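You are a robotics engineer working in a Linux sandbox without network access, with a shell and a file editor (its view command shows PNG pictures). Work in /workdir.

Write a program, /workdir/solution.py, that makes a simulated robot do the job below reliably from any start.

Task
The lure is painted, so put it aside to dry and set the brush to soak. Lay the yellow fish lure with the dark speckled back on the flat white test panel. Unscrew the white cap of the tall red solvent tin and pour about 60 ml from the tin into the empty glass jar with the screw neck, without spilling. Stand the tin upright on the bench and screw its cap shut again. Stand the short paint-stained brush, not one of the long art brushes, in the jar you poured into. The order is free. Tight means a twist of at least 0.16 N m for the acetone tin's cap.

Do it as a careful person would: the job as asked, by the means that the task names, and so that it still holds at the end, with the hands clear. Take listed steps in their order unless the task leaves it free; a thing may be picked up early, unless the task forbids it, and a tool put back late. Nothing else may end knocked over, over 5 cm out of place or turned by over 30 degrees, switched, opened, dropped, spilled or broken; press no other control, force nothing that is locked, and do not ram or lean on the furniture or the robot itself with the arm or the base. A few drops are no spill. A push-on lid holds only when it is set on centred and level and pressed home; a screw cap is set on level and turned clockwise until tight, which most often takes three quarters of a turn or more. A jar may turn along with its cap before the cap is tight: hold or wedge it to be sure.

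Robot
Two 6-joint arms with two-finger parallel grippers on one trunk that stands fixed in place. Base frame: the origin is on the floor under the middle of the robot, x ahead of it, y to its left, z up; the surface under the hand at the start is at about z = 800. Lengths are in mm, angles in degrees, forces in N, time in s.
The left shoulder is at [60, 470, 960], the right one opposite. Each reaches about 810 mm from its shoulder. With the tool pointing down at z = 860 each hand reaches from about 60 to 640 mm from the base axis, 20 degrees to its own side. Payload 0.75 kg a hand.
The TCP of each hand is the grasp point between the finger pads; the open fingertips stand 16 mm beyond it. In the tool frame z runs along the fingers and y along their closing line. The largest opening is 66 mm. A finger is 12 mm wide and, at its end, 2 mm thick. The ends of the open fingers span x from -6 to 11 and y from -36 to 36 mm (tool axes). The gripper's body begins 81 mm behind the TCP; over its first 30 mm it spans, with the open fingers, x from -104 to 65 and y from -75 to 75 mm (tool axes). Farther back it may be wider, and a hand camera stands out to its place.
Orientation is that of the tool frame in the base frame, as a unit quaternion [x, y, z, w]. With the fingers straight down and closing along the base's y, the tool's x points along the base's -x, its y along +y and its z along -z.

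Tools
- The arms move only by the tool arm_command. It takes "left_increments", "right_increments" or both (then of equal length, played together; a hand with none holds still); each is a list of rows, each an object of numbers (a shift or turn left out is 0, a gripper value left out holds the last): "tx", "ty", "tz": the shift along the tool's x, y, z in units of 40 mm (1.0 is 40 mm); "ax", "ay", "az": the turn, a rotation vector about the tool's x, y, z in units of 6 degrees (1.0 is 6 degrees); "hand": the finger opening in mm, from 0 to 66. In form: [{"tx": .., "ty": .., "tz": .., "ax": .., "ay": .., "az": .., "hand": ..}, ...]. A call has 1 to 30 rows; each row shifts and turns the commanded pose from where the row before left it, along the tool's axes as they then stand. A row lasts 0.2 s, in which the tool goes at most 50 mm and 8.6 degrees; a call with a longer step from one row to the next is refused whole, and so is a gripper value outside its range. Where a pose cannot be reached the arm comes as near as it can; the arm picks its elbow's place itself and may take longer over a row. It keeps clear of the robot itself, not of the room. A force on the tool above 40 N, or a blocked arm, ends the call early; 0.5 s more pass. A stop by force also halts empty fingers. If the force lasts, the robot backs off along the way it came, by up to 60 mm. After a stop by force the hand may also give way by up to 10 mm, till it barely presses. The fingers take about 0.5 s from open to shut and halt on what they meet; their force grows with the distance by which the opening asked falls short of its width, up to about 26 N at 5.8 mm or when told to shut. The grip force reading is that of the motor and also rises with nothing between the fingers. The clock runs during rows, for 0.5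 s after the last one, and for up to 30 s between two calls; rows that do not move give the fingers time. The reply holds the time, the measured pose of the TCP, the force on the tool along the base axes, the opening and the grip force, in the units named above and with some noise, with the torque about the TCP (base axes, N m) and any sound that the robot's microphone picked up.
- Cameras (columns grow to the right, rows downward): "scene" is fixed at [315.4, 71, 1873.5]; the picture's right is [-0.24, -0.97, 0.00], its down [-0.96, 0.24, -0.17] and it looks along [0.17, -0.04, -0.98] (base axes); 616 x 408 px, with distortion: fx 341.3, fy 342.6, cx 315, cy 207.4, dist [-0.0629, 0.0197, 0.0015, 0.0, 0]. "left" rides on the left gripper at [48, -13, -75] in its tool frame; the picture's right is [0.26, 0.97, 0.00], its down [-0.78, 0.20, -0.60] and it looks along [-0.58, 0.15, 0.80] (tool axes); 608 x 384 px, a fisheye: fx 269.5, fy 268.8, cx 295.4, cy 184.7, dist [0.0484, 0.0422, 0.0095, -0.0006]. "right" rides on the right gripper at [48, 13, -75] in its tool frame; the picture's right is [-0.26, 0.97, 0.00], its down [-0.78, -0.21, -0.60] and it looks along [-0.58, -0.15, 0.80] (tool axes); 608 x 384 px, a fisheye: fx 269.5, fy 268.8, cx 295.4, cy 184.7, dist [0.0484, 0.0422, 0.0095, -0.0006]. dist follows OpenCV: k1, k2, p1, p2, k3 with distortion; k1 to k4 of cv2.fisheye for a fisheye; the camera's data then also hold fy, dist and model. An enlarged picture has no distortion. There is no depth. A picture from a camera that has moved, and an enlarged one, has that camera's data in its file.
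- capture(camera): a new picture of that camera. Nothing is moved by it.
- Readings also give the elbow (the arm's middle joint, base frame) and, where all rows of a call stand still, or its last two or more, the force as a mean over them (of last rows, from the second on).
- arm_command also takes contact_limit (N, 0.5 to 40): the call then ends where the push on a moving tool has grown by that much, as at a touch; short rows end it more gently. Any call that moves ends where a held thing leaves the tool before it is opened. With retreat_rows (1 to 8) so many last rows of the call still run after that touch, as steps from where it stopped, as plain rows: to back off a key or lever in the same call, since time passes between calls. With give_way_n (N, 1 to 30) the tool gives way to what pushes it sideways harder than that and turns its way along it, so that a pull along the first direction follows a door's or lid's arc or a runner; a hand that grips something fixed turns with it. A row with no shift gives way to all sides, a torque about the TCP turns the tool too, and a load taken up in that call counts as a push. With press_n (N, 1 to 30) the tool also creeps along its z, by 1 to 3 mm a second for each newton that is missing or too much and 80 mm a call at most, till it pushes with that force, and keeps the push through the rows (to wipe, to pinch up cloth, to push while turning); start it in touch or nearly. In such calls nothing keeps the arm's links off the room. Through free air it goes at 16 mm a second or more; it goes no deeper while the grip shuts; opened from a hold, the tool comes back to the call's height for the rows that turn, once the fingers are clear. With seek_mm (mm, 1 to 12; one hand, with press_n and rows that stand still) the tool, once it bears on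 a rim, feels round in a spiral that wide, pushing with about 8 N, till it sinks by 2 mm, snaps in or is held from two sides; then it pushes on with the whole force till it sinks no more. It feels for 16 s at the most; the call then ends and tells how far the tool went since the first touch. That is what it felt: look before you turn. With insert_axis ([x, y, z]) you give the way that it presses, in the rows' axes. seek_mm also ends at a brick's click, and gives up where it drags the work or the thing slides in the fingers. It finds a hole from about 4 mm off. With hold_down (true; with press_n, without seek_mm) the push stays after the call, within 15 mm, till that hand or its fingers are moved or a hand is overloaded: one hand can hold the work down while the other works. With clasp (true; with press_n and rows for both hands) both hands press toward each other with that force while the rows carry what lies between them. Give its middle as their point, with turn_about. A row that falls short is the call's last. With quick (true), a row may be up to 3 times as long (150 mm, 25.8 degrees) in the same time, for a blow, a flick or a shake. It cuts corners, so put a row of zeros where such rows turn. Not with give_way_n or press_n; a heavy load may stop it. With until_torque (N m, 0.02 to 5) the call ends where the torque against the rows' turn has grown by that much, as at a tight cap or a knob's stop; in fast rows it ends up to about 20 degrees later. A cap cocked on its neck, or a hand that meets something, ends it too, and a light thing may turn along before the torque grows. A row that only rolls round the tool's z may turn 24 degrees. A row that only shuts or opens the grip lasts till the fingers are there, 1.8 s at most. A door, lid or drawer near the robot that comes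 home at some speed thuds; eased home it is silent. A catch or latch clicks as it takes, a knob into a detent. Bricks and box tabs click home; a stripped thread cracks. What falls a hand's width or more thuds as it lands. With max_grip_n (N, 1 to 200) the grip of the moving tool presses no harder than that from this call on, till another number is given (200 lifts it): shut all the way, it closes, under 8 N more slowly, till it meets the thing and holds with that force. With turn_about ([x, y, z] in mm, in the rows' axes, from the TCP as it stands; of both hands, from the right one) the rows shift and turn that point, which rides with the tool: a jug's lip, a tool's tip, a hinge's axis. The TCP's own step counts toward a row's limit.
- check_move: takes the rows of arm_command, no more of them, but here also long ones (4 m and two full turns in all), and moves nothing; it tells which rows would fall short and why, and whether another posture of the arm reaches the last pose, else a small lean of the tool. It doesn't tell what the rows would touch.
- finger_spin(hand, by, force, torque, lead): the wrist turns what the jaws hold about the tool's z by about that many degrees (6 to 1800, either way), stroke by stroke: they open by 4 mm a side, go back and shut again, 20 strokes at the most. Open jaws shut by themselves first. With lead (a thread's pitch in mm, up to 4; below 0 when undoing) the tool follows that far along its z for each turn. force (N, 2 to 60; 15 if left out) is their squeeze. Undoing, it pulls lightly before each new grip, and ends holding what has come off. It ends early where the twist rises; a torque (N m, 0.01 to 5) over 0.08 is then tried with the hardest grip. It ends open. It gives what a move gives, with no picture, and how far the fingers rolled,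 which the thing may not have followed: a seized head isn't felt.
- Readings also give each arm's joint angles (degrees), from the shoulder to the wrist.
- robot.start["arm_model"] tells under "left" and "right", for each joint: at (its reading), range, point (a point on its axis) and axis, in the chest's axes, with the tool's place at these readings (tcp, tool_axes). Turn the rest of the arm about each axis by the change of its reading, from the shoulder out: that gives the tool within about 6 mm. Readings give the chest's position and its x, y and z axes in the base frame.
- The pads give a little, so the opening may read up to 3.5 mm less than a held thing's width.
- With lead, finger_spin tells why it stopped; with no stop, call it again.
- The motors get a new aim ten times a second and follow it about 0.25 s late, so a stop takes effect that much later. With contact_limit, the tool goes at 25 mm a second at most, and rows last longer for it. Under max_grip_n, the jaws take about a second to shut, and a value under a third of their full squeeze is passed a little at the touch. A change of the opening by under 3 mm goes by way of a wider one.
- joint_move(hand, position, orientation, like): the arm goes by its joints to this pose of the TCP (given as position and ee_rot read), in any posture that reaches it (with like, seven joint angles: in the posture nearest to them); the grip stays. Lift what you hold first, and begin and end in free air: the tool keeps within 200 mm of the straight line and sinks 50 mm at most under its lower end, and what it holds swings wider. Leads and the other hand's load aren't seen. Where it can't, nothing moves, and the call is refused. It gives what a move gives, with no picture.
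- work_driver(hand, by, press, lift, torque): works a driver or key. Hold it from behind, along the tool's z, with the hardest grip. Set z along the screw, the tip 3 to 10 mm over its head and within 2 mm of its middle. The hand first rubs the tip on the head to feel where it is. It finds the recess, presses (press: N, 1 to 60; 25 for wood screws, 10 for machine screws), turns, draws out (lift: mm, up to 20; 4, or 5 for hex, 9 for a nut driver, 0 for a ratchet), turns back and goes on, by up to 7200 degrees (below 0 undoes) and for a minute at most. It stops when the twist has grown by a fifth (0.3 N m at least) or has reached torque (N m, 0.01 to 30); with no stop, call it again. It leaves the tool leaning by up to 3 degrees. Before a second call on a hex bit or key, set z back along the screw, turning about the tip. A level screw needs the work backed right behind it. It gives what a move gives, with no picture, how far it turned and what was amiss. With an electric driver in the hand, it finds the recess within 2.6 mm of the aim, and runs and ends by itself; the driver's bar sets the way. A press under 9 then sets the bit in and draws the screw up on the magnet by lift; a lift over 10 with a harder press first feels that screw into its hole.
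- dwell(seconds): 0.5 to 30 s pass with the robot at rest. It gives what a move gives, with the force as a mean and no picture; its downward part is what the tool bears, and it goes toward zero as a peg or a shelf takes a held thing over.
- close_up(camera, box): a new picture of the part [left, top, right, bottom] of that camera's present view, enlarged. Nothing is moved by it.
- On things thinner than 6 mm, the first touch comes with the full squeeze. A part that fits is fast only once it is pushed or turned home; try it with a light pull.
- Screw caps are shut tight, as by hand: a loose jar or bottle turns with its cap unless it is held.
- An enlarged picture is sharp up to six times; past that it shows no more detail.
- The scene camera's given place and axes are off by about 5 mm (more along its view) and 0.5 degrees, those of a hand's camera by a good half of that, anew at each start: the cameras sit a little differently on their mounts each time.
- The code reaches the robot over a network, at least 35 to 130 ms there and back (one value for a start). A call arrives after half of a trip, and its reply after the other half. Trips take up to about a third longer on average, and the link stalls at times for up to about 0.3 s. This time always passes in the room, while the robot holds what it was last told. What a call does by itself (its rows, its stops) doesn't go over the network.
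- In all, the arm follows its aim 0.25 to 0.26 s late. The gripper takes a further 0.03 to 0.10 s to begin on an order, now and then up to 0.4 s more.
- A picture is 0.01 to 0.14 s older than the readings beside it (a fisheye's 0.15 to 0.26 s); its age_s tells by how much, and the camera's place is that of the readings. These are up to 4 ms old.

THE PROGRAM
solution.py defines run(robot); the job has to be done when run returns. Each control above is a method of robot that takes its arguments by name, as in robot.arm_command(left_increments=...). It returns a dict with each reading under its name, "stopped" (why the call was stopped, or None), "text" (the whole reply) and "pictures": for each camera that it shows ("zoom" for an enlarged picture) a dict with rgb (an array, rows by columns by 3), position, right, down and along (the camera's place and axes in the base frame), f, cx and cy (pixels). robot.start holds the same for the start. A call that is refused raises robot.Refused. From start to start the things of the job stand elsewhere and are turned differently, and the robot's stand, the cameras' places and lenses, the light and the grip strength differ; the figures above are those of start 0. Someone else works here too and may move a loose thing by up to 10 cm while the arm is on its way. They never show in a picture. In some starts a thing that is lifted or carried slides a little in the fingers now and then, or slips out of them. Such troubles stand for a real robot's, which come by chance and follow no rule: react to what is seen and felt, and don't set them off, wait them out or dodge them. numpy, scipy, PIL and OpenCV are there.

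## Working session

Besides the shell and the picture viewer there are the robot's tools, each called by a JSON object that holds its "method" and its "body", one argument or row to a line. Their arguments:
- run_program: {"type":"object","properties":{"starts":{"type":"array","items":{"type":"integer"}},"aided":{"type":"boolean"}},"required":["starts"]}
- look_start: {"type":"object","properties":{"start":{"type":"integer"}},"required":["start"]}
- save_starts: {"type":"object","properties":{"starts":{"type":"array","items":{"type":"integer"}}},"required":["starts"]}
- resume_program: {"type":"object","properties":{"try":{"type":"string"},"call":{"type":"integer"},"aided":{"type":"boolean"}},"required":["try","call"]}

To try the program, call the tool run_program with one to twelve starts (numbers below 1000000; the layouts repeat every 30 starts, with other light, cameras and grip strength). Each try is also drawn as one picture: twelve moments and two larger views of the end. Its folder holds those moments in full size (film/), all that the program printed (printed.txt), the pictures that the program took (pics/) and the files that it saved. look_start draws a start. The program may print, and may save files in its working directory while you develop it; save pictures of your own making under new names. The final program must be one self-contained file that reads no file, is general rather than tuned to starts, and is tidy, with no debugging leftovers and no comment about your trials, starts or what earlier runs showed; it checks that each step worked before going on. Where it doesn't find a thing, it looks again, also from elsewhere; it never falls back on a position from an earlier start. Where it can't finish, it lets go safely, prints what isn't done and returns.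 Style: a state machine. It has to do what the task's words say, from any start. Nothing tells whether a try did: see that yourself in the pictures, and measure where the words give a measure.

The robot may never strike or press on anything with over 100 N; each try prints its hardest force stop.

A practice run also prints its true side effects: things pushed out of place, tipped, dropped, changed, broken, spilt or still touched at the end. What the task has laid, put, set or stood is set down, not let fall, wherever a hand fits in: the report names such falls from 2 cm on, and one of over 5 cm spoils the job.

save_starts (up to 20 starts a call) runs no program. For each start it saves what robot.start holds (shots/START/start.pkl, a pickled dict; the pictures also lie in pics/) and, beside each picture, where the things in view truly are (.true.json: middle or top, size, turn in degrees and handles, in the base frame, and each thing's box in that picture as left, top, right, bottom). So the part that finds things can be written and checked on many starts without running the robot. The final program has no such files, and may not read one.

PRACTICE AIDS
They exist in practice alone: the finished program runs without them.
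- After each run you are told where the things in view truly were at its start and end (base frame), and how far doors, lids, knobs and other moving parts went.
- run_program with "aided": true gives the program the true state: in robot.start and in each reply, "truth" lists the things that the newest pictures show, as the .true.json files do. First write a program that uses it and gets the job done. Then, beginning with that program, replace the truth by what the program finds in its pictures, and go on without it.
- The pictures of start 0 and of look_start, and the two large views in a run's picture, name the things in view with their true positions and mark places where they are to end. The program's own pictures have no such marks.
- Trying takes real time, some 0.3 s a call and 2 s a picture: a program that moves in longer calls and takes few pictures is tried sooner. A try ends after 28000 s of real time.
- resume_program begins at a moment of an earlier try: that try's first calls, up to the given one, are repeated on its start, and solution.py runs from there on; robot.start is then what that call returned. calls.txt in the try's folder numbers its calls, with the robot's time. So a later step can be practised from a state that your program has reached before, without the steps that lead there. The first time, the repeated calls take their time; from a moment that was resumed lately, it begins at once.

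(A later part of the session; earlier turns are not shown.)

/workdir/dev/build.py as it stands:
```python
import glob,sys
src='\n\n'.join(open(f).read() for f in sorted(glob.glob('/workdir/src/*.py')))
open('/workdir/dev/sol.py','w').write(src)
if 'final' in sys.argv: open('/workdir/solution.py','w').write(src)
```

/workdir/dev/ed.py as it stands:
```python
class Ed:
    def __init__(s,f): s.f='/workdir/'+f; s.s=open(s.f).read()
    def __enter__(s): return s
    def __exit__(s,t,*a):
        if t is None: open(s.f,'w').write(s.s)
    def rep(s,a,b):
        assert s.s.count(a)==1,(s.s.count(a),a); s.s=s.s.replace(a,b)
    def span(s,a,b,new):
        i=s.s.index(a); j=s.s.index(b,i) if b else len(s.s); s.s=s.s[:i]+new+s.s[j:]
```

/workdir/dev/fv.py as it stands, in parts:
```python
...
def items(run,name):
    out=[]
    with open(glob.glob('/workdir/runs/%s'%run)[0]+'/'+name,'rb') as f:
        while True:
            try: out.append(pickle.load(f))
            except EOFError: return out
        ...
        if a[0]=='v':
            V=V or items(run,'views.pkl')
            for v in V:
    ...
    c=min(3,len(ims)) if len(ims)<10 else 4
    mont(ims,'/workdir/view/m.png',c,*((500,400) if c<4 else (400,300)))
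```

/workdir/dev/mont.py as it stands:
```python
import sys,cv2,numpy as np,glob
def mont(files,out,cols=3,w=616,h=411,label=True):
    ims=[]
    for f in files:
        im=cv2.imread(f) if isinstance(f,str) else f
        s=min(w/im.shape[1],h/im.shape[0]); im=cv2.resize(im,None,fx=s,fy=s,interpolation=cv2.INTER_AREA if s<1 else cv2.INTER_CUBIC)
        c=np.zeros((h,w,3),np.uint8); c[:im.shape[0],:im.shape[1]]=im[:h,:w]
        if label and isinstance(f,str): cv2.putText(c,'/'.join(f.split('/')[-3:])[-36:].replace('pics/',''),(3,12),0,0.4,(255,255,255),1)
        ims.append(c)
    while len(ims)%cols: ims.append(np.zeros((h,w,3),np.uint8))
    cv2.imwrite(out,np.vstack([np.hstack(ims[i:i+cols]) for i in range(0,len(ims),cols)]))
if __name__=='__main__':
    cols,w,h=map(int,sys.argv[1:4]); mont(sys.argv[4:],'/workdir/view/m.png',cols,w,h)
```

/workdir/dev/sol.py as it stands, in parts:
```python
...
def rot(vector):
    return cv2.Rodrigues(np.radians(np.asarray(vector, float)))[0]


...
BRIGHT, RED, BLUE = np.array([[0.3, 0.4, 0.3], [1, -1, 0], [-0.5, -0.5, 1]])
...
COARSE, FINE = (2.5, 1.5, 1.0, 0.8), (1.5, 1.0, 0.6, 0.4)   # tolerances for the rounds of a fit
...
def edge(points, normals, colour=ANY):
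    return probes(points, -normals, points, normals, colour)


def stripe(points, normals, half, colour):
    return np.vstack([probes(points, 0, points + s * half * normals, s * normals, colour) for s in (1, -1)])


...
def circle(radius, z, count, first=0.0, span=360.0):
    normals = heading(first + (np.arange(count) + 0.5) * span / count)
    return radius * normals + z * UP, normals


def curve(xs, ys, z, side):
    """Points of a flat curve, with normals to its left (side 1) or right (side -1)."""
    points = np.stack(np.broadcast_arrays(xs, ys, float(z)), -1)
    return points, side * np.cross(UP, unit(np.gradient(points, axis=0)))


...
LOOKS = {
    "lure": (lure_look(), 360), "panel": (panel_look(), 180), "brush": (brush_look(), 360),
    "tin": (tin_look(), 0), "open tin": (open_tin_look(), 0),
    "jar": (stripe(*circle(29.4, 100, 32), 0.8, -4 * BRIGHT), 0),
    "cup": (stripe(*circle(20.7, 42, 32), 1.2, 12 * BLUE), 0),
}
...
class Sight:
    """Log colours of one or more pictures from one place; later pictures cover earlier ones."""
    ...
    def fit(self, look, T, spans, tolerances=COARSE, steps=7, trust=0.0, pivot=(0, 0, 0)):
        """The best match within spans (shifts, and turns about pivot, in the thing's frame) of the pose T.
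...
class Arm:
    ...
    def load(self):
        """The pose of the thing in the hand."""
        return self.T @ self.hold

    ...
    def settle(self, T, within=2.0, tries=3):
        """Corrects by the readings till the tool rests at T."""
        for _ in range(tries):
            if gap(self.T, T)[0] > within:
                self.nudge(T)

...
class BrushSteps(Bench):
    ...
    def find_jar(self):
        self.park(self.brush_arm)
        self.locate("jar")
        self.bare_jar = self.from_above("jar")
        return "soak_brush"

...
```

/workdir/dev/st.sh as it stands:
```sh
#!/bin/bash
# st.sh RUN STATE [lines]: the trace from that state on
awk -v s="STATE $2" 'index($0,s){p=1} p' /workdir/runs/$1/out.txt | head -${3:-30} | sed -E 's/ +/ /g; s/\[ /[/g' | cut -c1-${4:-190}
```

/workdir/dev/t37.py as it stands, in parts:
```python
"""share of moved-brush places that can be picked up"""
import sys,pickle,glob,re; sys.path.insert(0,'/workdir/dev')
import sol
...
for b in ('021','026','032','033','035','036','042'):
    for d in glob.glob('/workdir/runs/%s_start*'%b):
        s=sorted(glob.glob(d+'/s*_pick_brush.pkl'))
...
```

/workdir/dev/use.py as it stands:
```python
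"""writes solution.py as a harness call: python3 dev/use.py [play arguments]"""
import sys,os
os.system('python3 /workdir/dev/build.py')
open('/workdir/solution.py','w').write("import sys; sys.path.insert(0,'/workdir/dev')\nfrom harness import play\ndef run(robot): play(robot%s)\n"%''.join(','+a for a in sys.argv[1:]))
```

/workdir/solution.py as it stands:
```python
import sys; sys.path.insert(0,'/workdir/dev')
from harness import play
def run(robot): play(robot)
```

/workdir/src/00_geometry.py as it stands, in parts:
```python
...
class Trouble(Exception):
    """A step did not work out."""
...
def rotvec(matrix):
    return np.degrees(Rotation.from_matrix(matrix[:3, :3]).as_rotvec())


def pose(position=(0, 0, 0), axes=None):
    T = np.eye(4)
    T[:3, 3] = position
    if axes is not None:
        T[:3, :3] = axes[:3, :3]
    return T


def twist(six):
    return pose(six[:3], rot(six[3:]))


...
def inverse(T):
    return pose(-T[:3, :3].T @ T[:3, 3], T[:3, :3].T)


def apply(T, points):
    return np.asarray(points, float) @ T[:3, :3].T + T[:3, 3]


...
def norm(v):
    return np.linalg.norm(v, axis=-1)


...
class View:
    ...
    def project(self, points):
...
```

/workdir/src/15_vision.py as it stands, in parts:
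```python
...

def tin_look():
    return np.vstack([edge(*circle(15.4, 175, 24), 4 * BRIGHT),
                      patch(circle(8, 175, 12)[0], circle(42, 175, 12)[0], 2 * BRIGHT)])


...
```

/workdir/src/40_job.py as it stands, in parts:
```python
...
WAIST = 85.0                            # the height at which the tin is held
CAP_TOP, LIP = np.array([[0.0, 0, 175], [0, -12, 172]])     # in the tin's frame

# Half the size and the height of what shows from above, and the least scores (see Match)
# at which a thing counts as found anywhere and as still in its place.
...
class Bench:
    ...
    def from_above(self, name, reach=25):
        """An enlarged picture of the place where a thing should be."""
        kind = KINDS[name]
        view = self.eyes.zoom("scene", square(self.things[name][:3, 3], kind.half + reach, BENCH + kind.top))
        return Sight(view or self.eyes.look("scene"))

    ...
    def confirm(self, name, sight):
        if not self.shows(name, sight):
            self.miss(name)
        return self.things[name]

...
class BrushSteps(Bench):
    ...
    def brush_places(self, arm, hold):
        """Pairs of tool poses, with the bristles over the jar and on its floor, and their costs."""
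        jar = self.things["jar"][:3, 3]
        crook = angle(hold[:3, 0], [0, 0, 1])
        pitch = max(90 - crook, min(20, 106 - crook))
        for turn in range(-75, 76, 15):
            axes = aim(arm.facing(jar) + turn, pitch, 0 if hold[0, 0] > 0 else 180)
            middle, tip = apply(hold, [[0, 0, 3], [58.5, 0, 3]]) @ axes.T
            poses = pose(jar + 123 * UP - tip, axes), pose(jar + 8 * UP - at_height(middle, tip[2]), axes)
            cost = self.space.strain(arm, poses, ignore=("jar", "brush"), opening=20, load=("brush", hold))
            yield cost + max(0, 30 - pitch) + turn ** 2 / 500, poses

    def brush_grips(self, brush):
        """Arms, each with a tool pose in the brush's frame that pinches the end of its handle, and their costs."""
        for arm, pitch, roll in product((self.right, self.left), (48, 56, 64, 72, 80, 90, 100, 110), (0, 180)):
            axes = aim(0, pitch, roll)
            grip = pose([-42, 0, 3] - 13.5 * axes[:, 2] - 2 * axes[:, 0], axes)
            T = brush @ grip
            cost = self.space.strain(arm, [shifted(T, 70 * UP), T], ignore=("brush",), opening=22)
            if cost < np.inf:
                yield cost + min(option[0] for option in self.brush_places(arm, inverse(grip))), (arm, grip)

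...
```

```bash
cd /workdir; cat > dev/t38.py <<'E'
import sys,glob,pickle; sys.path.insert(0,'/workdir/dev')
from fv import *
V=[]
for b in ('026','032','033','035','036','042'):
    for d in sorted(glob.glob('/workdir/runs/%s_start*'%b)):
        run=d.split('/')[-1]
        try: vs=items(run,'views.pkl')
        except Exception as e: continue
        for v in vs:
            if 'soak_brush' in v['who'] and 'arms' in v: v['run']=run; V.append(v)
pickle.dump(V,open('/workdir/dev/soak.pkl','wb')); print(len(V))
ims=[]
for v in V[-16:]:
    im=v['view'].rgb[...,::-1].astype(np.float32); im=np.clip(im*110/np.median(im[...,1]),0,255).astype(np.uint8).copy()
    A=v['arms']['right']; px=v['view'].project(apply(A['T']@A['hold'],[[-42,0,3],[5,0,3],[58,0,3]]))
    for p in px: cv2.circle(im,tuple(p.astype(int).tolist()),3,(255,0,0),-1)
    cv2.putText(im,v['run']+' %d'%v['n'],(3,20),0,0.7,(255,0,255),2); ims.append(im)
mont(ims,'/workdir/view/m.png',4,330,300)
E
python3 dev/t38.py
```

```text
69
```

View /workdir/view/m.png

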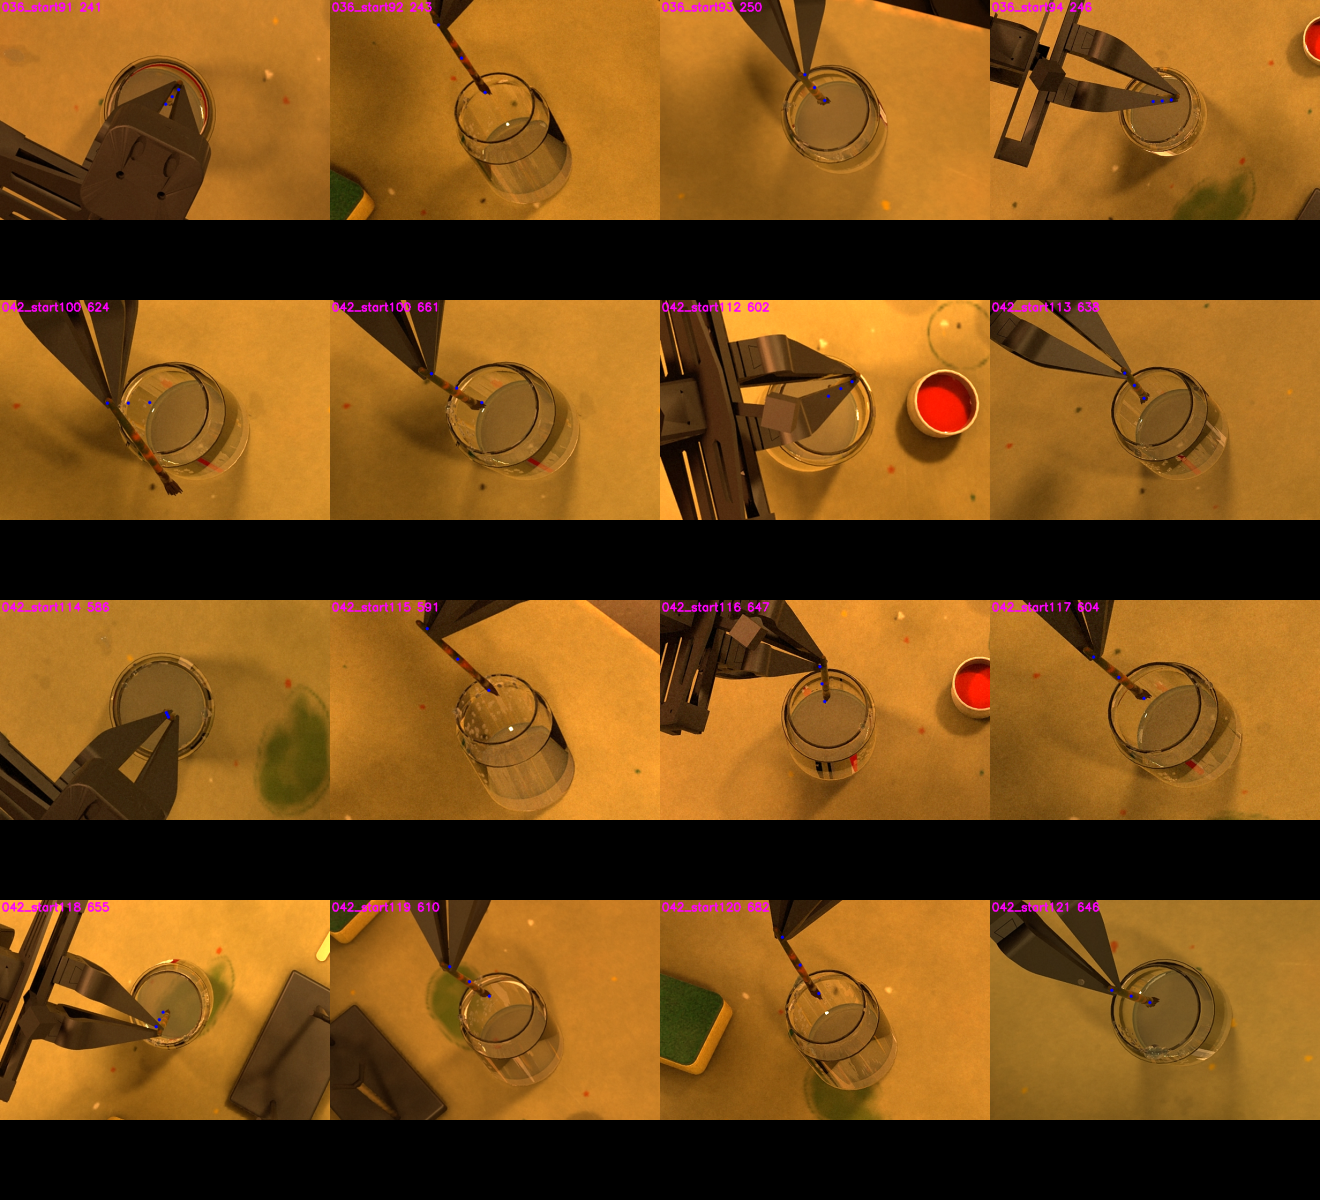

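```bash
cd /workdir && cat > dev/t39.py <<'E'
import sys,glob,pickle; sys.path.insert(0,'/workdir/dev')
from fv import *
np.set_printoptions(precision=1,suppress=True,linewidth=200)
V=pickle.load(open('/workdir/dev/soak.pkl','rb'))
R=[]
looks=dict(full=LOOKS['brush'][0], hang=np.vstack([stripe(*curve([-20,-10,0,10,18,26,34,46,50,54],0,3,1),np.array([[2.5]]*7+[[4.5]]*3),-3*BRIGHT)]))
looks['cut']=looks['full'][looks['full'][:,[0,2],0].min(1)>-25]
for name,look in looks.items():
  R=[]
  for v in V:
    A=v['arms']['right']; load=A['T']@A['hold']; P=np.array([-42,0,3.])
    T=load@pose(P)@twist([0,0,0,0,35,0])@pose(-P)
    m=Sight(v['view']).fit(look,T,[4,3,0,0,24,0],FINE,13,pivot=P)
    R.append((round(float(m.whole),2),round(float(m.part),2),round(float(rotvec(inverse(load)@m.T)[1])),v['run'],v['n']))
  print(name)
  for r in sorted(R)[::-1][:7]: print('  ',r)
E
python3 dev/t39.py
```

```text
full
   (0.29, 0.86, 2, '035_start79', 244)
   (0.28, 0.89, 12, '035_start81', 254)
   (0.24, 0.82, 5, '036_start91', 241)
   (0.21, 0.92, 10, '026_start22', 213)
   (0.21, 0.85, 3, '026_start13', 247)
   (0.18, 0.95, 11, '035_start80', 242)
   (0.08, 0.87, 8, '035_start74', 249)
hang
   (0.96, 0.99, 11, '035_start80', 242)
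   (0.96, 0.98, 11, '026_start22', 213)
   (0.94, 0.99, 5, '026_start25', 216)
   (0.92, 0.98, 12, '035_start81', 254)
   (0.9, 0.99, 29, '042_start100', 624)
   (0.87, 0.97, 4, '026_start23', 230)
   (0.85, 0.99, 3, '026_start24', 264)
cut
   (0.45, 0.93, 30, '042_start100', 624)
   (0.36, 0.94, 4, '035_start74', 249)
   (0.26, 0.84, 11, '035_start81', 254)
   (0.25, 0.81, 23, '033_start64', 278)
   (0.22, 0.68, 11, '036_start65', 245)
   (0.18, 0.85, 8, '032_start54', 231)
   (0.17, 0.92, 5, '035_start77', 261)
```

```bash
cd /workdir && cat > dev/t39.py <<'E'
import sys,glob,pickle; sys.path.insert(0,'/workdir/dev')
from fv import *
np.set_printoptions(precision=1,suppress=True,linewidth=200)
V=pickle.load(open('/workdir/dev/soak.pkl','rb'))
look=stripe(*curve([-20,-10,0,10,18,26,34,46,50,54],0,3,1),np.array([[2.5]]*7+[[4.5]]*3),-3*BRIGHT)
end=edge(np.array([[58.5,0,3]]*2),np.array([[3.,0,0]]*2),-3*BRIGHT)
for name,lk,sp,st in (('a',look,[3,3,0,0,30,0],13),('b',look,[0,3,0,0,30,0],31),('c',np.vstack([look,end]),[0,3,0,0,30,0],31)):
  R=[]
  for v in V:
    A=v['arms']['right']; load=A['T']@A['hold']; P=np.array([-42,0,3.])
    m=Sight(v['view']).fit(lk,load,np.array(sp)*[1,1,1,1,2,1],FINE,2*st-1,pivot=P,trust=0.1)
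    R.append((round(float(m.whole),2),round(float(m.part),2),round(float(rotvec(inverse(load)@m.T)[1])),v['run'],v['n']))
  print(name)
  for r in [r for r in sorted(R)[::-1] if abs(r[2])>9][:6]: print('  ',r)
E
python3 dev/t39.py
```

```text
a
   (0.99, 1.0, -22, '035_start77', 261)
   (0.97, 0.98, 10, '026_start22', 213)
   (0.96, 1.0, -25, '026_start24', 264)
   (0.95, 0.98, -12, '026_start25', 216)
   (0.93, 0.99, 12, '035_start80', 242)
   (0.91, 0.99, -29, '032_start47', 230)
b
   (0.99, 0.99, -22, '035_start77', 261)
   (0.98, 1.0, -17, '026_start23', 230)
   (0.98, 1.0, -25, '026_start24', 264)
   (0.97, 0.98, 10, '026_start22', 213)
   (0.95, 0.99, 12, '035_start80', 242)
   (0.9, 0.99, 14, '035_start81', 254)
c
   (0.9, 0.99, 14, '035_start81', 254)
   (0.87, 0.99, -13, '032_start47', 230)
   (0.86, 0.99, 13, '035_start80', 242)
   (0.86, 0.98, 10, '026_start22', 213)
   (0.68, 0.98, 29, '042_start100', 624)
   (0.53, 1.0, -50, '026_start19', 213)
```

```bash
cd /workdir && cat > dev/t39.py <<'E'
import sys,glob,pickle; sys.path.insert(0,'/workdir/dev')
from fv import *
np.set_printoptions(precision=1,suppress=True,linewidth=200)
V=pickle.load(open('/workdir/dev/soak.pkl','rb'))
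look=stripe(*curve([-20,-10,0,10,18,26,34,46,50,54],0,3,1),np.array([[2.5]]*7+[[4.5]]*3),-3*BRIGHT)
look2=stripe(*curve(np.arange(10,56,5),0,3,1),4.5,-3*BRIGHT)
for name,lk,sp,st in (('a',look,[0,3,0,0,25,0],31),('b',look2,[0,3,0,0,25,0],31)):
  R=[]
  for v in V:
    A=v['arms']['right']; load=A['T']@A['hold']; P=np.array([-42,0,3.])
    T=load@pose(P,rot([0,30,0]))@pose(-P)
    m=Sight(v['view']).fit(lk,T,sp,FINE,st,pivot=P)
    R.append((round(float(m.whole),2),round(float(m.part),2),round(float(rotvec(inverse(load)@m.T)[1])),v['run'],v['n']))
  print(name)
  for r in [r for r in sorted(R)[::-1] if r[2]>11][:8]: print('  ',r)
E
python3 dev/t39.py
```

```text
a
   (0.94, 0.99, 12, '035_start80', 242)
   (0.91, 0.99, 13, '035_start81', 254)
   (0.87, 0.98, 29, '042_start100', 624)
   (0.55, 0.97, 12, '036_start65', 245)
   (0.37, 0.9, 23, '033_start64', 278)
   (0.18, 0.91, 19, '036_start78', 235)
   (0.17, 0.98, 22, '026_start19', 213)
   (0.12, 0.96, 23, '035_start73', 266)
b
   (0.99, 1.0, 12, '035_start80', 242)
   (0.93, 0.99, 31, '042_start100', 624)
   (0.9, 0.99, 14, '035_start81', 254)
   (0.8, 0.99, 23, '026_start19', 213)
   (0.71, 0.96, 18, '033_start71', 277)
   (0.67, 0.95, 21, '033_start64', 278)
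   (0.63, 1.0, 17, '033_start70', 270)
   (0.46, 0.97, 17, '026_start20', 238)
```

```bash
cd /workdir && python3 - <<'E'
import sys; sys.path.insert(0,'dev')
from ed import Ed
with Ed('src/40_job.py') as e:
    e.rep('''        jar = self.things["jar"][:3, 3]
        if norm(self.confirm("jar", self.from_above("jar"))[:3, 3] - jar) > 5:
            raise Trouble("the jar has moved")
        arm.settle(above, 3)''','''        jar, sight = self.things["jar"][:3, 3], self.from_above("jar")
        if norm(self.confirm("jar", sight)[:3, 3] - jar) > 5:
            raise Trouble("the jar has moved")
        drooped = arm.load @ pose(PINCH, rot([0, 30, 0])) @ pose(-PINCH)
        match = sight.fit(hanging_brush_look(), drooped, [0, 3, 0, 0, 25, 0], FINE, 31, pivot=PINCH)
        if match.whole > 0.6 and gap(match.T, arm.load)[1] > 19:
            print("The brush has swung round in the fingers.")
            arm.hold = inverse(arm.T) @ match.T
            return "soak_brush"
        arm.settle(above, 3)''')
    e.rep('grip = pose([-42, 0, 3] - 13.5','grip = pose(PINCH - 13.5')
    e.rep('''     # in the tin's frame
''','''     # in the tin's frame
PINCH = np.array([-42.0, 0, 3])         # where the brush is held, in its frame
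''')
with Ed('src/15_vision.py') as e:
    e.rep('''def tin_look():''','''def hanging_brush_look():
    shaft = curve([-20, -10, 0, 10, 18, 26, 34, 46, 50, 54], 0, 3, 1)
    return stripe(*shaft, np.array([[2.5]] * 7 + [[4.5]] * 3), -3 * BRIGHT)


def tin_look():''')
E
python3 dev/use.py "snapshot='042_start100/s620_soak_brush'"
```

```text
(no output)
```

{"method": "resume_program", "body": {
  "try": "042_start100",
  "call": 620,
  "aided": true
}}

```text
start 100: the program ran to its end; ended at 887 s after 14 calls; force stops 0; side effects: none; picture: runs/043_start100/film.png
truly, at the start (base frame, mm): yellow zander lure middle [337.0, 280.0, 810.0], turned -148.0 degrees; white test panel middle [493.0, 232.0, 802.0], turned -160.0 degrees; acetone tin middle [385.0, -91.0, 886.0], turned 180.0 degrees; waste paint jar middle [423.0, -295.0, 850.0], turned -107.0 degrees; painting bench top top [695.0, 250.0, 800.0], turned -90.0 degrees; stained paint brush middle [306.0, -102.0, 803.0], turned -86.0 degrees; acetone tin's cap middle [385.0, -91.0, 965.0], turned 180.0 degrees; plastic mixing cup middle [535.0, 15.0, 821.0], turned -90.0 degrees; china pot of red paint middle [540.0, -90.0, 815.0], turned -90.0 degrees; plastic mixing cup middle [580.0, 70.0, 821.0], turned -90.0 degrees; plastic mixing cup middle [600.0, -10.0, 821.0], turned -90.0 degrees
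truly, at the end (base frame, mm): yellow zander lure middle [497.0, 233.0, 814.0], turned 20.0 degrees; white test panel middle [493.0, 232.0, 802.0], turned -160.0 degrees; acetone tin middle [318.0, 88.0, 886.0], turned -164.0 degrees; waste paint jar middle [423.0, -295.0, 850.0], turned -107.0 degrees; painting bench top top [695.0, 250.0, 800.0], turned -90.0 degrees; stained paint brush middle [415.0, -289.0, 860.0], turned -3.0 degrees
The brush has swung round in the fingers.
The jar holds about 61 ml.
```

```bash
cd /workdir && dev/st.sh 043_start100 soak 24 170; python3 dev/use.py "snapshot='042_start107/s575_pick_brush'"
```

```text
STATE soak_brush call 620 t 856.2 cpu 2
 621 860 go/travel r p[390. -99.4 994.2] e1.7 q[45 3 116 44 10 128] w2.4 F16/-1 M-0.01/0.25 brush[404,-78,942,49,96]e[18,27,-7] 
 622 861 soak_brush/go/travel/jump r p[421.5 -181.7 1018.2] e92.9 q[41 -6 127 56 -9 126] w2.4 F15/-2 M-0.05/0.29 brush[448,-161,971,34,106]e[26,20,-2] 
 623 863 go/travel r p[425.9 -296.2 1024.5] e2.0 q[36 -14 139 67 -28 123] w2.4 F14/-1 M0.00/0.36 brush[462,-285,981,12,112]e[31,10,1] 
 fit soak_brush/confirm/shows 0.49 1.00 [422.5 -294.8 800. ] d [0.6 -0.6 0. 0. 0. 0. ]
 fit soak_brush 0.90 0.98 [454.9 -290.6 982.1] d [0. 0.4 0.7 -0. -1. 0. ]
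STATE soak_brush call 624 t 863.0 cpu 2
 625 867 go/travel r p[394.9 -215.8 1043. ] e2.1 q[38 -16 135 34 -9 63] w2.4 F9/-8 M-0.02/-0.08 brush[450,-213,1022,-17,79]e[8,8,-2] 
 626 868 soak_brush/go/travel/jump r p[376.7 -201.8 1038.1] e25.2 q[39 -17 133 15 1 36] w2.4 F10/-10 M0.00/-0.09 brush[435,-185,1032,3,46]e[8,8,-4] 
 627 869 soak_brush/go/travel/jump r p[366.9 -202.9 1032.9] e13.3 q[40 -18 132 4 9 8] w2.4 F9/-8 M0.02/-0.07 brush[419,-168,1032,30,19]e[9,8,-5] 
 628 874 go/travel r p[409.8 -294.3 1029.9] e1.8 q[43 -13 124 -54 45 -104] w2.4 F10/-3 M-0.02/-0.17 brush[432,-295,975,-8,94]e[11,0,-5] 
 fit soak_brush/confirm/shows 0.65 1.00 [421.9 -294.6 800. ] d [-0.7 0.2 0. 0. 0. 0. ]
 fit soak_brush 0.52 0.96 [428.9 -299.3 981. ] d [-2.2 3.4 16.8 -0. -23.1 -0. ]
 630 878 soak_brush/move r p[410.7 -292.1 917.9] e2.6 q[43 1 135 -82 36 -67] w2.4 F7/7 M-0.02/-0.34 brush[433,-290,863,3,94]e[11,3,-5] 
STATE leave_brush call 630 t 877.7 cpu 2
 631 879 leave_brush/grip r p[410.4 -291.9 915.9] e2.3 q[43 1 135 -83 36 -66] w18.4 F6/5 M-0.02/-0.08 brush[415,-289,860,-3,111]e[-7,3,-6] 
 632 882 leave_brush/move r p[379.2 -290.3 992.9] e3.3 q[48 -13 132 -60 44 -91] w18.4 F10/-9 M-0.02/0.28 
 633 887 go/travel r p[228.8 -559.6 1108.6] e1.9 q[-29 -31 109 2 102 -91] w18.4 F10/-9 M0.01/-0.04 
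STATE let_go call 634 t 886.8 cpu 2
END {'tin', 'pour', 'lure', 'brush', 'cap'} call 634
```

{"method": "resume_program", "body": {
  "try": "042_start107",
  "call": 575,
  "aided": true
}}

```text
start 107: the program ran to its end; ended at 885 s after 28 calls; force stops 0; side effects: none; picture: runs/044_start107/film.png
truly, at the start (base frame, mm): yellow zander lure middle [511.0, 289.0, 810.0], turned -95.0 degrees; white test panel middle [676.0, 282.0, 802.0], turned -21.0 degrees; acetone tin middle [373.0, 134.0, 886.0], turned -12.0 degrees; waste paint jar middle [431.0, -133.0, 850.0], turned -85.0 degrees; painting bench top top [745.0, 300.0, 800.0], turned -90.0 degrees; stained paint brush middle [391.0, -34.0, 803.0], turned -33.0 degrees; acetone tin's cap middle [373.0, 134.0, 965.0], turned -12.0 degrees; rinsing tub's lid middle [673.0, 501.0, 887.0], turned -90.0 degrees; china pot of red paint middle [590.0, -40.0, 815.0], turned -90.0 degrees; plastic mixing cup middle [585.0, 65.0, 821.0], turned -90.0 degrees; rinsing tub middle [673.0, 501.0, 843.0], turned -90.0 degrees; plastic mixing cup middle [630.0, 120.0, 821.0], turned -90.0 degrees
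truly, at the end (base frame, mm): yellow zander lure middle [681.0, 277.0, 814.0], turned -33.0 degrees; white test panel middle [676.0, 282.0, 802.0], turned -21.0 degrees; acetone tin middle [387.0, 151.0, 886.0], turned -8.0 degrees; waste paint jar middle [431.0, -133.0, 850.0], turned -85.0 degrees; painting bench top top [745.0, 300.0, 800.0], turned -90.0 degrees; stained paint brush middle [432.0, -131.0, 863.0], turned 139.0 degrees
The jar holds about 64 ml.
```

```bash
cd /workdir; dev/st.sh 044_start107 pick_brush 40 120 | grep -v touch; python3 dev/build.py final; wc solution.py; awk 'length>120' solution.py; python3 -m pyflakes solution.py 2>&1 | head; python3 -c "import solution"; head -40 solution.py; cp solution.py old/final_045.py; cp -r src old/src_045
```

```text
STATE pick_brush call 575 t 837.2 cpu 1
 search jar ['0.95', '0.00', '0.00', '0.00'] [427.6 -131.7] 0 err [-3.4 1.3]
 search brush ['0.86', '0.06', '0.01', '0.00'] [431.7 -35.7] -36 err [-2.3 1.3]
 579 840 pick_brush/grip l p[226.3 557.5 1106.5] e0.6 q[-27 -31 110 0 101 47] w22.3 F4/-3 M-0.05/-0.02 
 580 846 go/travel l p[394.2 -11.2 889.9] e6.1 q[60 32 83 -24 34 40] w22.3 F18/1 M-0.03/0.00 
 581 846 pick_brush/go/travel/jump l p[390.5 -9.4 883.5] e3.6 q[60 32 84 -23 33 40] w22.3 F11/2 M0.09/-0.09 
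 582 847 go/travel l p[390.7 -8.8 882.5] e3.8 q[60 32 84 -23 33 40] w22.3 F11/3 M0.11/-0.03 
 583 look pick_brush left marks 11
 fit pick_brush/confirm/shows 0.81 0.94 [432.2 -38. 800. ] d [1.8 -1.6 0. 0. 0. 0.9]
 584 850 sink/move l p[390.1 -11. 828.6] e3.0 q[60 38 86 -29 27 48] w22.3 F6/6 M0.20/-0.07 
 585 851 sink/nudge l p[391.5 -12.3 819.8] e2.4 q[60 39 86 -31 26 50] w22.3 F8/7 M0.16/-0.08 
 592 857 pick_brush/ease l p[392.6 -12. 819.2] e0.7 q[60 39 86 -32 25 51] w22.3 F18/-7 M0.09/-0.07 
 593 858 pick_brush/clasp/grip l p[392.9 -11.6 819.5] e0.9 q[60 39 86 -33 25 51] w2.8 F11/-0 M-0.10/-0.03 brush[434,-39,
 594 861 pick_brush/move l p[392.2 -10.4 887.3] e2.6 q[60 32 84 -24 34 42] w2.8 F9/-7 M0.15/-0.01 brush[433,-38,870,-35,
STATE soak_brush call 594 t 860.6 cpu 2
 595 867 go/travel l p[414.3 -119.2 1026.4] e3.3 q[64 38 55 -28 36 -144] w2.8 F28/-5 M-0.07/-0.05 brush[427,-131,978,129
 fit soak_brush/confirm/shows 0.92 1.00 [428. -131.5 800. ] d [0.4 0.2 0. 0. 0. 0. ]
 fit soak_brush 0.00 0.45 [434.9 -137.8 980.4] d [-1.2 -1.8 13.3 0. -18.2 0. ]
 597 869 settle/nudge l p[414.6 -121.6 1030. ] e3.3 q[64 39 54 -27 37 -145] w2.8 F29/-6 M-0.13/-0.04 brush[427,-134,982,
 598 870 settle/nudge l p[417.3 -119.8 1031. ] e2.3 q[64 38 54 -28 36 -144] w2.8 F32/4 M0.14/-0.03 brush[430,-132,983,17
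 599 873 soak_brush/move l p[419.5 -118.9 914.5] e3.2 q[63 44 66 -48 21 -122] w2.8 F7/5 M0.25/-0.03 brush[432,-131,866,-
STATE leave_brush call 599 t 873.1 cpu 3
 600 875 leave_brush/grip l p[419.7 -118.7 914.2] e3.4 q[63 44 66 -48 21 -122] w17.7 F6/1 M0.12/-0.02 brush[432,-131,863
 601 878 leave_brush/move l p[396.5 -96.9 994.6] e1.9 q[65 33 71 -38 27 -132] w17.7 F10/-9 M-0.19/-0.05 
 602 885 go/travel l p[230.1 560.2 1111.4] e1.5 q[-28 -30 108 0 101 -132] w17.7 F13/8 M0.06/-0.05 
STATE let_go call 603 t 885.0 cpu 3
END {'pour', 'tin', 'cap', 'lure', 'brush'} call 603
 1900 10980 87662 solution.py
python3.13: No module named pyflakes
"""Put the lure on the test panel, pour solvent into the jar, shut the tin and soak the brush.

Lengths are in mm and angles in degrees; poses are 4 x 4 matrices in the base frame.
"""
from collections import Counter, namedtuple
from contextlib import suppress
from itertools import groupby, product

import cv2
import numpy as np
from scipy.spatial.transform import Rotation

BENCH = 800.0
UP = np.array([0.0, 0.0, 1.0])


class Trouble(Exception):
    """A step did not work out."""


class Refusal(Trouble):
    """The robot would not do a call, and nothing has moved."""


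# ---------------------------------------------------------------- geometry

def rot(vector):
    return cv2.Rodrigues(np.radians(np.asarray(vector, float)))[0]


def rotvec(matrix):
    return np.degrees(Rotation.from_matrix(matrix[:3, :3]).as_rotvec())


def pose(position=(0, 0, 0), axes=None):
    T = np.eye(4)
    T[:3, 3] = position
    if axes is not None:
        T[:3, :3] = axes[:3, :3]
    return T
```

{"method": "run_program", "body": {
  "starts": [122,123,124,125,126,127,128,129,130,131,132,133]
}}

```text
start 122: the program ran to its end; ended at 475 s after 337 calls; force stops 0; side effects: none; picture: runs/045_start122/film.png
truly, at the start (base frame, mm): yellow zander lure middle [398.0, 439.0, 810.0], turned -19.0 degrees; white test panel middle [621.0, 334.0, 802.0], turned 127.0 degrees; acetone tin middle [465.0, 16.0, 886.0], turned 100.0 degrees; waste paint jar middle [414.0, -221.0, 850.0], turned -123.0 degrees; painting bench top top [695.0, 350.0, 800.0], turned -90.0 degrees; stained paint brush middle [307.0, -81.0, 803.0], turned -18.0 degrees; acetone tin's cap middle [465.0, 16.0, 965.0], turned 100.0 degrees; china pot of red paint middle [540.0, 10.0, 815.0], turned -90.0 degrees; plastic mixing cup middle [535.0, 115.0, 821.0], turned -90.0 degrees; plastic mixing cup middle [580.0, 170.0, 821.0], turned -90.0 degrees
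truly, at the end (base frame, mm): yellow zander lure middle [626.0, 326.0, 814.0], turned -43.0 degrees; white test panel middle [621.0, 334.0, 802.0], turned 127.0 degrees; acetone tin middle [319.0, 122.0, 886.0], turned 116.0 degrees; waste paint jar middle [414.0, -221.0, 850.0], turned -123.0 degrees; painting bench top top [695.0, 350.0, 800.0], turned -90.0 degrees; stained paint brush middle [413.0, -221.0, 863.0], turned -85.0 degrees
truly, parts that move: pressure regulator knob turns from 0 (shut) to 300 (open) degrees: 120 at the start, 120 to 120 on the way, 120 at the end
take_tin: the tin has slid in the fingers
take_tin: the tin has slid in the fingers
The jar holds about 58 ml.

start 123: the program ran to its end; ended at 410 s after 278 calls; force stops 0; side effects: none; picture: runs/045_start123/film.png
truly, at the start (base frame, mm): yellow zander lure middle [411.0, 269.0, 810.0], turned 12.0 degrees; white test panel middle [595.0, 168.0, 802.0], turned -91.0 degrees; acetone tin middle [291.0, 18.0, 886.0], turned 179.0 degrees; waste paint jar middle [335.0, -92.0, 850.0], turned -98.0 degrees; painting bench top top [695.0, 250.0, 800.0], turned -90.0 degrees; stained paint brush middle [328.0, -247.0, 803.0], turned 149.0 degrees; acetone tin's cap middle [291.0, 18.0, 965.0], turned 179.0 degrees; china pot of red paint middle [540.0, -90.0, 815.0], turned -90.0 degrees; plastic mixing cup middle [535.0, 15.0, 821.0], turned -90.0 degrees; plastic mixing cup middle [580.0, 70.0, 821.0], turned -90.0 degrees; plastic mixing cup middle [600.0, -10.0, 821.0], turned -90.0 degrees
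truly, at the end (base frame, mm): yellow zander lure middle [600.0, 161.0, 814.0], turned -55.0 degrees; white test panel middle [594.0, 167.0, 802.0], turned -91.0 degrees; acetone tin middle [307.0, 189.0, 886.0], turned -154.0 degrees; waste paint jar middle [335.0, -92.0, 850.0], turned -98.0 degrees; painting bench top top [695.0, 250.0, 800.0], turned -90.0 degrees; stained paint brush middle [335.0, -92.0, 863.0], turned -171.0 degrees; acetone tin's cap middle [307.0, 189.0, 965.0], turned 40.0 degrees; sponge middle [550.0, -440.0, 816.0]
The jar holds about 62 ml.

start 124: the program ran to its end; ended at 461 s after 326 calls; force stops 0; side effects: none; picture: runs/045_start124/film.png
truly, at the start (base frame, mm): yellow zander lure middle [267.0, 132.0, 810.0], turned -78.0 degrees; white test panel middle [475.0, 116.0, 802.0], turned 80.0 degrees; acetone tin middle [410.0, -51.0, 886.0], turned -138.0 degrees; waste paint jar middle [452.0, -228.0, 850.0], turned 131.0 degrees; painting bench top top [695.0, 250.0, 800.0], turned -90.0 degrees; stained paint brush middle [314.0, -206.0, 803.0], turned 156.0 degrees; acetone tin's cap middle [410.0, -51.0, 965.0], turned -138.0 degrees; plastic mixing cup middle [535.0, 15.0, 821.0], turned -90.0 degrees; china pot of red paint middle [540.0, -90.0, 815.0], turned -90.0 degrees; plastic mixing cup middle [580.0, 70.0, 821.0], turned -90.0 degrees
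truly, at the end (base frame, mm): yellow zander lure middle [473.0, 112.0, 814.0], turned -100.0 degrees; white test panel middle [475.0, 116.0, 802.0], turned 80.0 degrees; acetone tin middle [337.0, 104.0, 886.0], turned -107.0 degrees; waste paint jar middle [452.0, -228.0, 850.0], turned 132.0 degrees; painting bench top top [695.0, 250.0, 800.0], turned -90.0 degrees; stained paint brush middle [458.0, -221.0, 859.0], turned -178.0 degrees
pour: the tin has slid in the fingers
The jar holds about 61 ml.

start 125: the program ran to its end; ended at 432 s after 303 calls; force stops 0; side effects: none; picture: runs/045_start125/film.png
truly, at the start (base frame, mm): yellow zander lure middle [362.0, 143.0, 810.0], turned -151.0 degrees; white test panel middle [624.0, 169.0, 803.0], turned -17.0 degrees; acetone tin middle [428.0, -72.0, 886.0], turned 71.0 degrees; waste paint jar middle [501.0, -291.0, 850.0], turned -34.0 degrees; painting bench top top [695.0, 250.0, 800.0], turned -90.0 degrees; stained paint brush middle [267.0, -311.0, 803.0], turned 58.0 degrees; acetone tin's cap middle [428.0, -72.0, 965.0], turned 71.0 degrees; china pot of red paint middle [540.0, -90.0, 815.0], turned -90.0 degrees; plastic mixing cup middle [535.0, 15.0, 821.0], turned -90.0 degrees; plastic mixing cup middle [580.0, 70.0, 821.0], turned -90.0 degrees
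truly, at the end (base frame, mm): yellow zander lure middle [631.0, 167.0, 814.0], turned -17.0 degrees; white test panel middle [624.0, 169.0, 803.0], turned -17.0 degrees; acetone tin middle [319.0, 225.0, 886.0], turned 94.0 degrees; waste paint jar middle [501.0, -291.0, 850.0], turned -34.0 degrees; painting bench top top [695.0, 250.0, 800.0], turned -90.0 degrees; stained paint brush middle [512.0, -285.0, 861.0], turned -174.0 degrees; acetone tin's cap middle [319.0, 225.0, 965.0], turned 87.0 degrees; sponge middle [550.0, -440.0, 816.0]
The jar holds about 60 ml.

start 126: the program ran to its end; ended at 401 s after 256 calls; force stops 0; side effects: none; picture: runs/045_start126/film.png
truly, at the start (base frame, mm): yellow zander lure middle [398.0, 284.0, 810.0], turned 156.0 degrees; white test panel middle [589.0, 364.0, 802.0], turned -176.0 degrees; acetone tin middle [405.0, 168.0, 886.0], turned -100.0 degrees; waste paint jar middle [477.0, -215.0, 850.0], turned 111.0 degrees; painting bench top top [745.0, 350.0, 800.0], turned -90.0 degrees; stained paint brush middle [353.0, -228.0, 803.0], turned 61.0 degrees; acetone tin's cap middle [405.0, 168.0, 965.0], turned -100.0 degrees; plastic mixing cup middle [585.0, 115.0, 821.0], turned -90.0 degrees; plastic mixing cup middle [630.0, 170.0, 821.0], turned -90.0 degrees
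truly, at the end (base frame, mm): yellow zander lure middle [578.0, 368.0, 814.0], turned -176.0 degrees; white test panel middle [589.0, 364.0, 802.0], turned -176.0 degrees; acetone tin middle [353.0, 102.0, 886.0], turned -97.0 degrees; waste paint jar middle [477.0, -215.0, 850.0], turned 111.0 degrees; painting bench top top [745.0, 350.0, 800.0], turned -90.0 degrees; stained paint brush middle [477.0, -213.0, 863.0], turned 175.0 degrees
The jar holds about 57 ml.

start 127: the program ran to its end; ended at 419 s after 278 calls; force stops 0; side effects: none; picture: runs/045_start127/film.png
truly, at the start (base frame, mm): yellow zander lure middle [409.0, 189.0, 810.0], turned -73.0 degrees; white test panel middle [537.0, 233.0, 802.0], turned -107.0 degrees; acetone tin middle [276.0, -5.0, 886.0], turned 13.0 degrees; waste paint jar middle [467.0, -222.0, 850.0], turned -2.0 degrees; painting bench top top [695.0, 250.0, 800.0], turned -90.0 degrees; stained paint brush middle [295.0, -134.0, 803.0], turned -67.0 degrees; acetone tin's cap middle [276.0, -5.0, 965.0], turned 13.0 degrees; plastic mixing cup middle [535.0, 15.0, 821.0], turned -90.0 degrees; plastic mixing cup middle [580.0, 70.0, 821.0], turned -90.0 degrees; china pot of red paint middle [540.0, -90.0, 815.0], turned -90.0 degrees
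truly, at the end (base frame, mm): yellow zander lure middle [539.0, 240.0, 814.0], turned 74.0 degrees; white test panel middle [537.0, 233.0, 802.0], turned -107.0 degrees; acetone tin middle [342.0, 108.0, 886.0], turned -4.0 degrees; waste paint jar middle [467.0, -222.0, 850.0], turned -2.0 degrees; painting bench top top [695.0, 250.0, 800.0], turned -90.0 degrees; stained paint brush middle [471.0, -219.0, 863.0], turned 173.0 degrees; sponge middle [550.0, -440.0, 816.0]
truly, parts that move: compressor's power switch turns from -12 (shut) to 12 (open) degrees: 12 at the start, 12 to 12 on the way, 12 at the end
The jar holds about 59 ml.

start 128: the program ran to its end; ended at 462 s after 309 calls; force stops 0; side effects: none; picture: runs/045_start128/film.png
truly, at the start (base frame, mm): yellow zander lure middle [305.0, 204.0, 810.0], turned -111.0 degrees; white test panel middle [671.0, 209.0, 803.0], turned 7.0 degrees; acetone tin middle [339.0, 7.0, 886.0], turned 122.0 degrees; waste paint jar middle [447.0, -130.0, 850.0], turned 37.0 degrees; painting bench top top [695.0, 250.0, 800.0], turned -90.0 degrees; stained paint brush middle [315.0, -353.0, 803.0], turned -53.0 degrees; acetone tin's cap middle [339.0, 7.0, 965.0], turned 122.0 degrees; plastic mixing cup middle [535.0, 15.0, 821.0], turned -90.0 degrees; china pot of red paint middle [540.0, -90.0, 815.0], turned -90.0 degrees; plastic mixing cup middle [580.0, 70.0, 821.0], turned -90.0 degrees; plastic mixing cup middle [600.0, -10.0, 821.0], turned -90.0 degrees
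truly, at the end (base frame, mm): yellow zander lure middle [676.0, 204.0, 814.0], turned -5.0 degrees; white test panel middle [671.0, 209.0, 803.0], turned 7.0 degrees; acetone tin middle [326.0, 88.0, 886.0], turned 141.0 degrees; waste paint jar middle [447.0, -130.0, 850.0], turned 37.0 degrees; painting bench top top [695.0, 250.0, 800.0], turned -90.0 degrees; stained paint brush middle [449.0, -129.0, 863.0], turned -171.0 degrees; sponge middle [550.0, -440.0, 816.0]
pour: the tin has slid in the fingers
stand_tin: the right hand has lost its load
pick_brush: the right arm was stopped in row 7 (right hand): the held thing left the tool; the commanded pose is now the measured one
The jar holds about 60 ml.

start 129: the program ran to its end; ended at 415 s after 288 calls; force stops 0; side effects: none; picture: runs/045_start129/film.png
truly, at the start (base frame, mm): yellow zander lure middle [358.0, 147.0, 810.0], turned 117.0 degrees; white test panel middle [569.0, 165.0, 802.0], turned -69.0 degrees; acetone tin middle [307.0, -47.0, 886.0], turned 58.0 degrees; waste paint jar middle [466.0, -273.0, 850.0], turned -65.0 degrees; painting bench top top [695.0, 250.0, 800.0], turned -90.0 degrees; stained paint brush middle [354.0, -154.0, 803.0], turned -98.0 degrees; acetone tin's cap middle [307.0, -47.0, 965.0], turned 58.0 degrees; plastic mixing cup middle [535.0, 15.0, 821.0], turned -90.0 degrees; china pot of red paint middle [540.0, -90.0, 815.0], turned -90.0 degrees; plastic mixing cup middle [580.0, 70.0, 821.0], turned -90.0 degrees; plastic mixing cup middle [600.0, -10.0, 821.0], turned -90.0 degrees; clean stirring stick middle [625.0, -130.0, 801.0], turned -94.0 degrees
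truly, at the end (base frame, mm): yellow zander lure middle [576.0, 160.0, 814.0], turned -45.0 degrees; white test panel middle [569.0, 165.0, 802.0], turned -69.0 degrees; acetone tin middle [429.0, 163.0, 886.0], turned 51.0 degrees; waste paint jar middle [466.0, -273.0, 850.0], turned -65.0 degrees; painting bench top top [695.0, 250.0, 800.0], turned -90.0 degrees; stained paint brush middle [470.0, -270.0, 863.0], turned -165.0 degrees
The jar holds about 59 ml.

start 130: the program ran to its end; ended at 427 s after 298 calls; force stops 0; side effects: none; picture: runs/045_start130/film.png
truly, at the start (base frame, mm): yellow zander lure middle [337.0, 280.0, 810.0], turned -148.0 degrees; white test panel middle [493.0, 232.0, 802.0], turned -160.0 degrees; acetone tin middle [385.0, -91.0, 886.0], turned 180.0 degrees; waste paint jar middle [423.0, -295.0, 850.0], turned -107.0 degrees; painting bench top top [695.0, 250.0, 800.0], turned -90.0 degrees; stained paint brush middle [306.0, -102.0, 803.0], turned -86.0 degrees; acetone tin's cap middle [385.0, -91.0, 965.0], turned 180.0 degrees; china pot of red paint middle [540.0, -90.0, 815.0], turned -90.0 degrees; plastic mixing cup middle [535.0, 15.0, 821.0], turned -90.0 degrees; plastic mixing cup middle [580.0, 70.0, 821.0], turned -90.0 degrees
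truly, at the end (base frame, mm): yellow zander lure middle [496.0, 234.0, 814.0], turned 20.0 degrees; white test panel middle [493.0, 232.0, 802.0], turned -160.0 degrees; acetone tin middle [318.0, 90.0, 886.0], turned -166.0 degrees; waste paint jar middle [423.0, -295.0, 850.0], turned -107.0 degrees; painting bench top top [695.0, 250.0, 800.0], turned -90.0 degrees; stained paint brush middle [432.0, -287.0, 860.0], turned -173.0 degrees
The jar holds about 63 ml.

start 131: the program ran to its end; ended at 509 s after 378 calls; force stops 0; side effects: none; picture: runs/045_start131/film.png
truly, at the start (base frame, mm): yellow zander lure middle [376.0, 302.0, 810.0], turned -177.0 degrees; white test panel middle [535.0, 327.0, 802.0], turned -97.0 degrees; acetone tin middle [494.0, 89.0, 886.0], turned 78.0 degrees; waste paint jar middle [482.0, -180.0, 850.0], turned 17.0 degrees; painting bench top top [745.0, 300.0, 800.0], turned -90.0 degrees; stained paint brush middle [378.0, -242.0, 803.0], turned -87.0 degrees; acetone tin's cap middle [494.0, 89.0, 965.0], turned 78.0 degrees; china pot of red paint middle [590.0, -40.0, 815.0], turned -90.0 degrees; plastic mixing cup middle [585.0, 65.0, 821.0], turned -90.0 degrees
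truly, at the end (base frame, mm): yellow zander lure middle [376.0, 302.0, 810.0], turned -177.0 degrees; white test panel middle [535.0, 327.0, 802.0], turned -97.0 degrees; acetone tin middle [351.0, 105.0, 886.0], turned 84.0 degrees; waste paint jar middle [482.0, -180.0, 850.0], turned 17.0 degrees; painting bench top top [745.0, 300.0, 800.0], turned -90.0 degrees; stained paint brush middle [484.0, -179.0, 863.0], turned -176.0 degrees
find_lure: the lure is nowhere to be seen
find_lure: the lure is nowhere to be seen
find_lure: the lure is nowhere to be seen
find_lure: the lure is nowhere to be seen
find_lure: the lure is nowhere to be seen
find_lure: the lure is nowhere to be seen
The jar holds about 61 ml.
Not done: laying the lure on the panel.

start 132: the program ran to its end; ended at 400 s after 283 calls; force stops 0; side effects: none; picture: runs/045_start132/film.png
truly, at the start (base frame, mm): yellow zander lure middle [393.0, 74.0, 810.0], turned 3.0 degrees; white test panel middle [468.0, 172.0, 802.0], turned -154.0 degrees; acetone tin middle [284.0, -32.0, 886.0], turned -37.0 degrees; waste paint jar middle [484.0, -204.0, 850.0], turned -78.0 degrees; painting bench top top [695.0, 250.0, 800.0], turned -90.0 degrees; stained paint brush middle [291.0, -293.0, 803.0], turned -9.0 degrees; acetone tin's cap middle [284.0, -32.0, 965.0], turned -37.0 degrees; china pot of red paint middle [540.0, -90.0, 815.0], turned -90.0 degrees; plastic mixing cup middle [535.0, 15.0, 821.0], turned -90.0 degrees; plastic mixing cup middle [580.0, 70.0, 821.0], turned -90.0 degrees; plastic mixing cup middle [600.0, -10.0, 821.0], turned -90.0 degrees; clean stirring stick middle [625.0, -130.0, 801.0], turned -94.0 degrees
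truly, at the end (base frame, mm): yellow zander lure middle [475.0, 176.0, 814.0], turned 26.0 degrees; white test panel middle [468.0, 172.0, 802.0], turned -154.0 degrees; acetone tin middle [323.0, 146.0, 886.0], turned -44.0 degrees; waste paint jar middle [484.0, -204.0, 850.0], turned -78.0 degrees; painting bench top top [695.0, 250.0, 800.0], turned -90.0 degrees; stained paint brush middle [497.0, -199.0, 861.0], turned -135.0 degrees; acetone tin's cap middle [323.0, 146.0, 965.0], turned 174.0 degrees
The jar holds about 59 ml.

start 133: the program ran to its end; ended at 424 s after 284 calls; force stops 0; side effects: none; picture: runs/045_start133/film.png
truly, at the start (base frame, mm): yellow zander lure middle [317.0, 168.0, 810.0], turned 167.0 degrees; white test panel middle [492.0, 195.0, 802.0], turned -160.0 degrees; acetone tin middle [254.0, -27.0, 886.0], turned -98.0 degrees; waste paint jar middle [464.0, -361.0, 850.0], turned -125.0 degrees; painting bench top top [695.0, 200.0, 800.0], turned -90.0 degrees; stained paint brush middle [265.0, -180.0, 803.0], turned 56.0 degrees; acetone tin's cap middle [254.0, -27.0, 965.0], turned -98.0 degrees; china pot of red paint middle [540.0, -140.0, 815.0], turned -90.0 degrees; plastic mixing cup middle [535.0, -35.0, 821.0], turned -90.0 degrees; plastic mixing cup middle [580.0, 20.0, 821.0], turned -90.0 degrees; plastic mixing cup middle [600.0, -60.0, 821.0], turned -90.0 degrees; clean stirring stick middle [625.0, -180.0, 801.0], turned -94.0 degrees
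truly, at the end (base frame, mm): yellow zander lure middle [498.0, 196.0, 814.0], turned 21.0 degrees; white test panel middle [492.0, 195.0, 802.0], turned -160.0 degrees; acetone tin middle [323.0, 87.0, 886.0], turned -120.0 degrees; waste paint jar middle [464.0, -361.0, 850.0], turned -125.0 degrees; painting bench top top [695.0, 200.0, 800.0], turned -90.0 degrees; stained paint brush middle [473.0, -359.0, 859.0], turned 179.0 degrees; sponge middle [550.0, -490.0, 816.0]; sanding block middle [555.0, 640.0, 815.0], turned -78.0 degrees
The jar holds about 68 ml.
```

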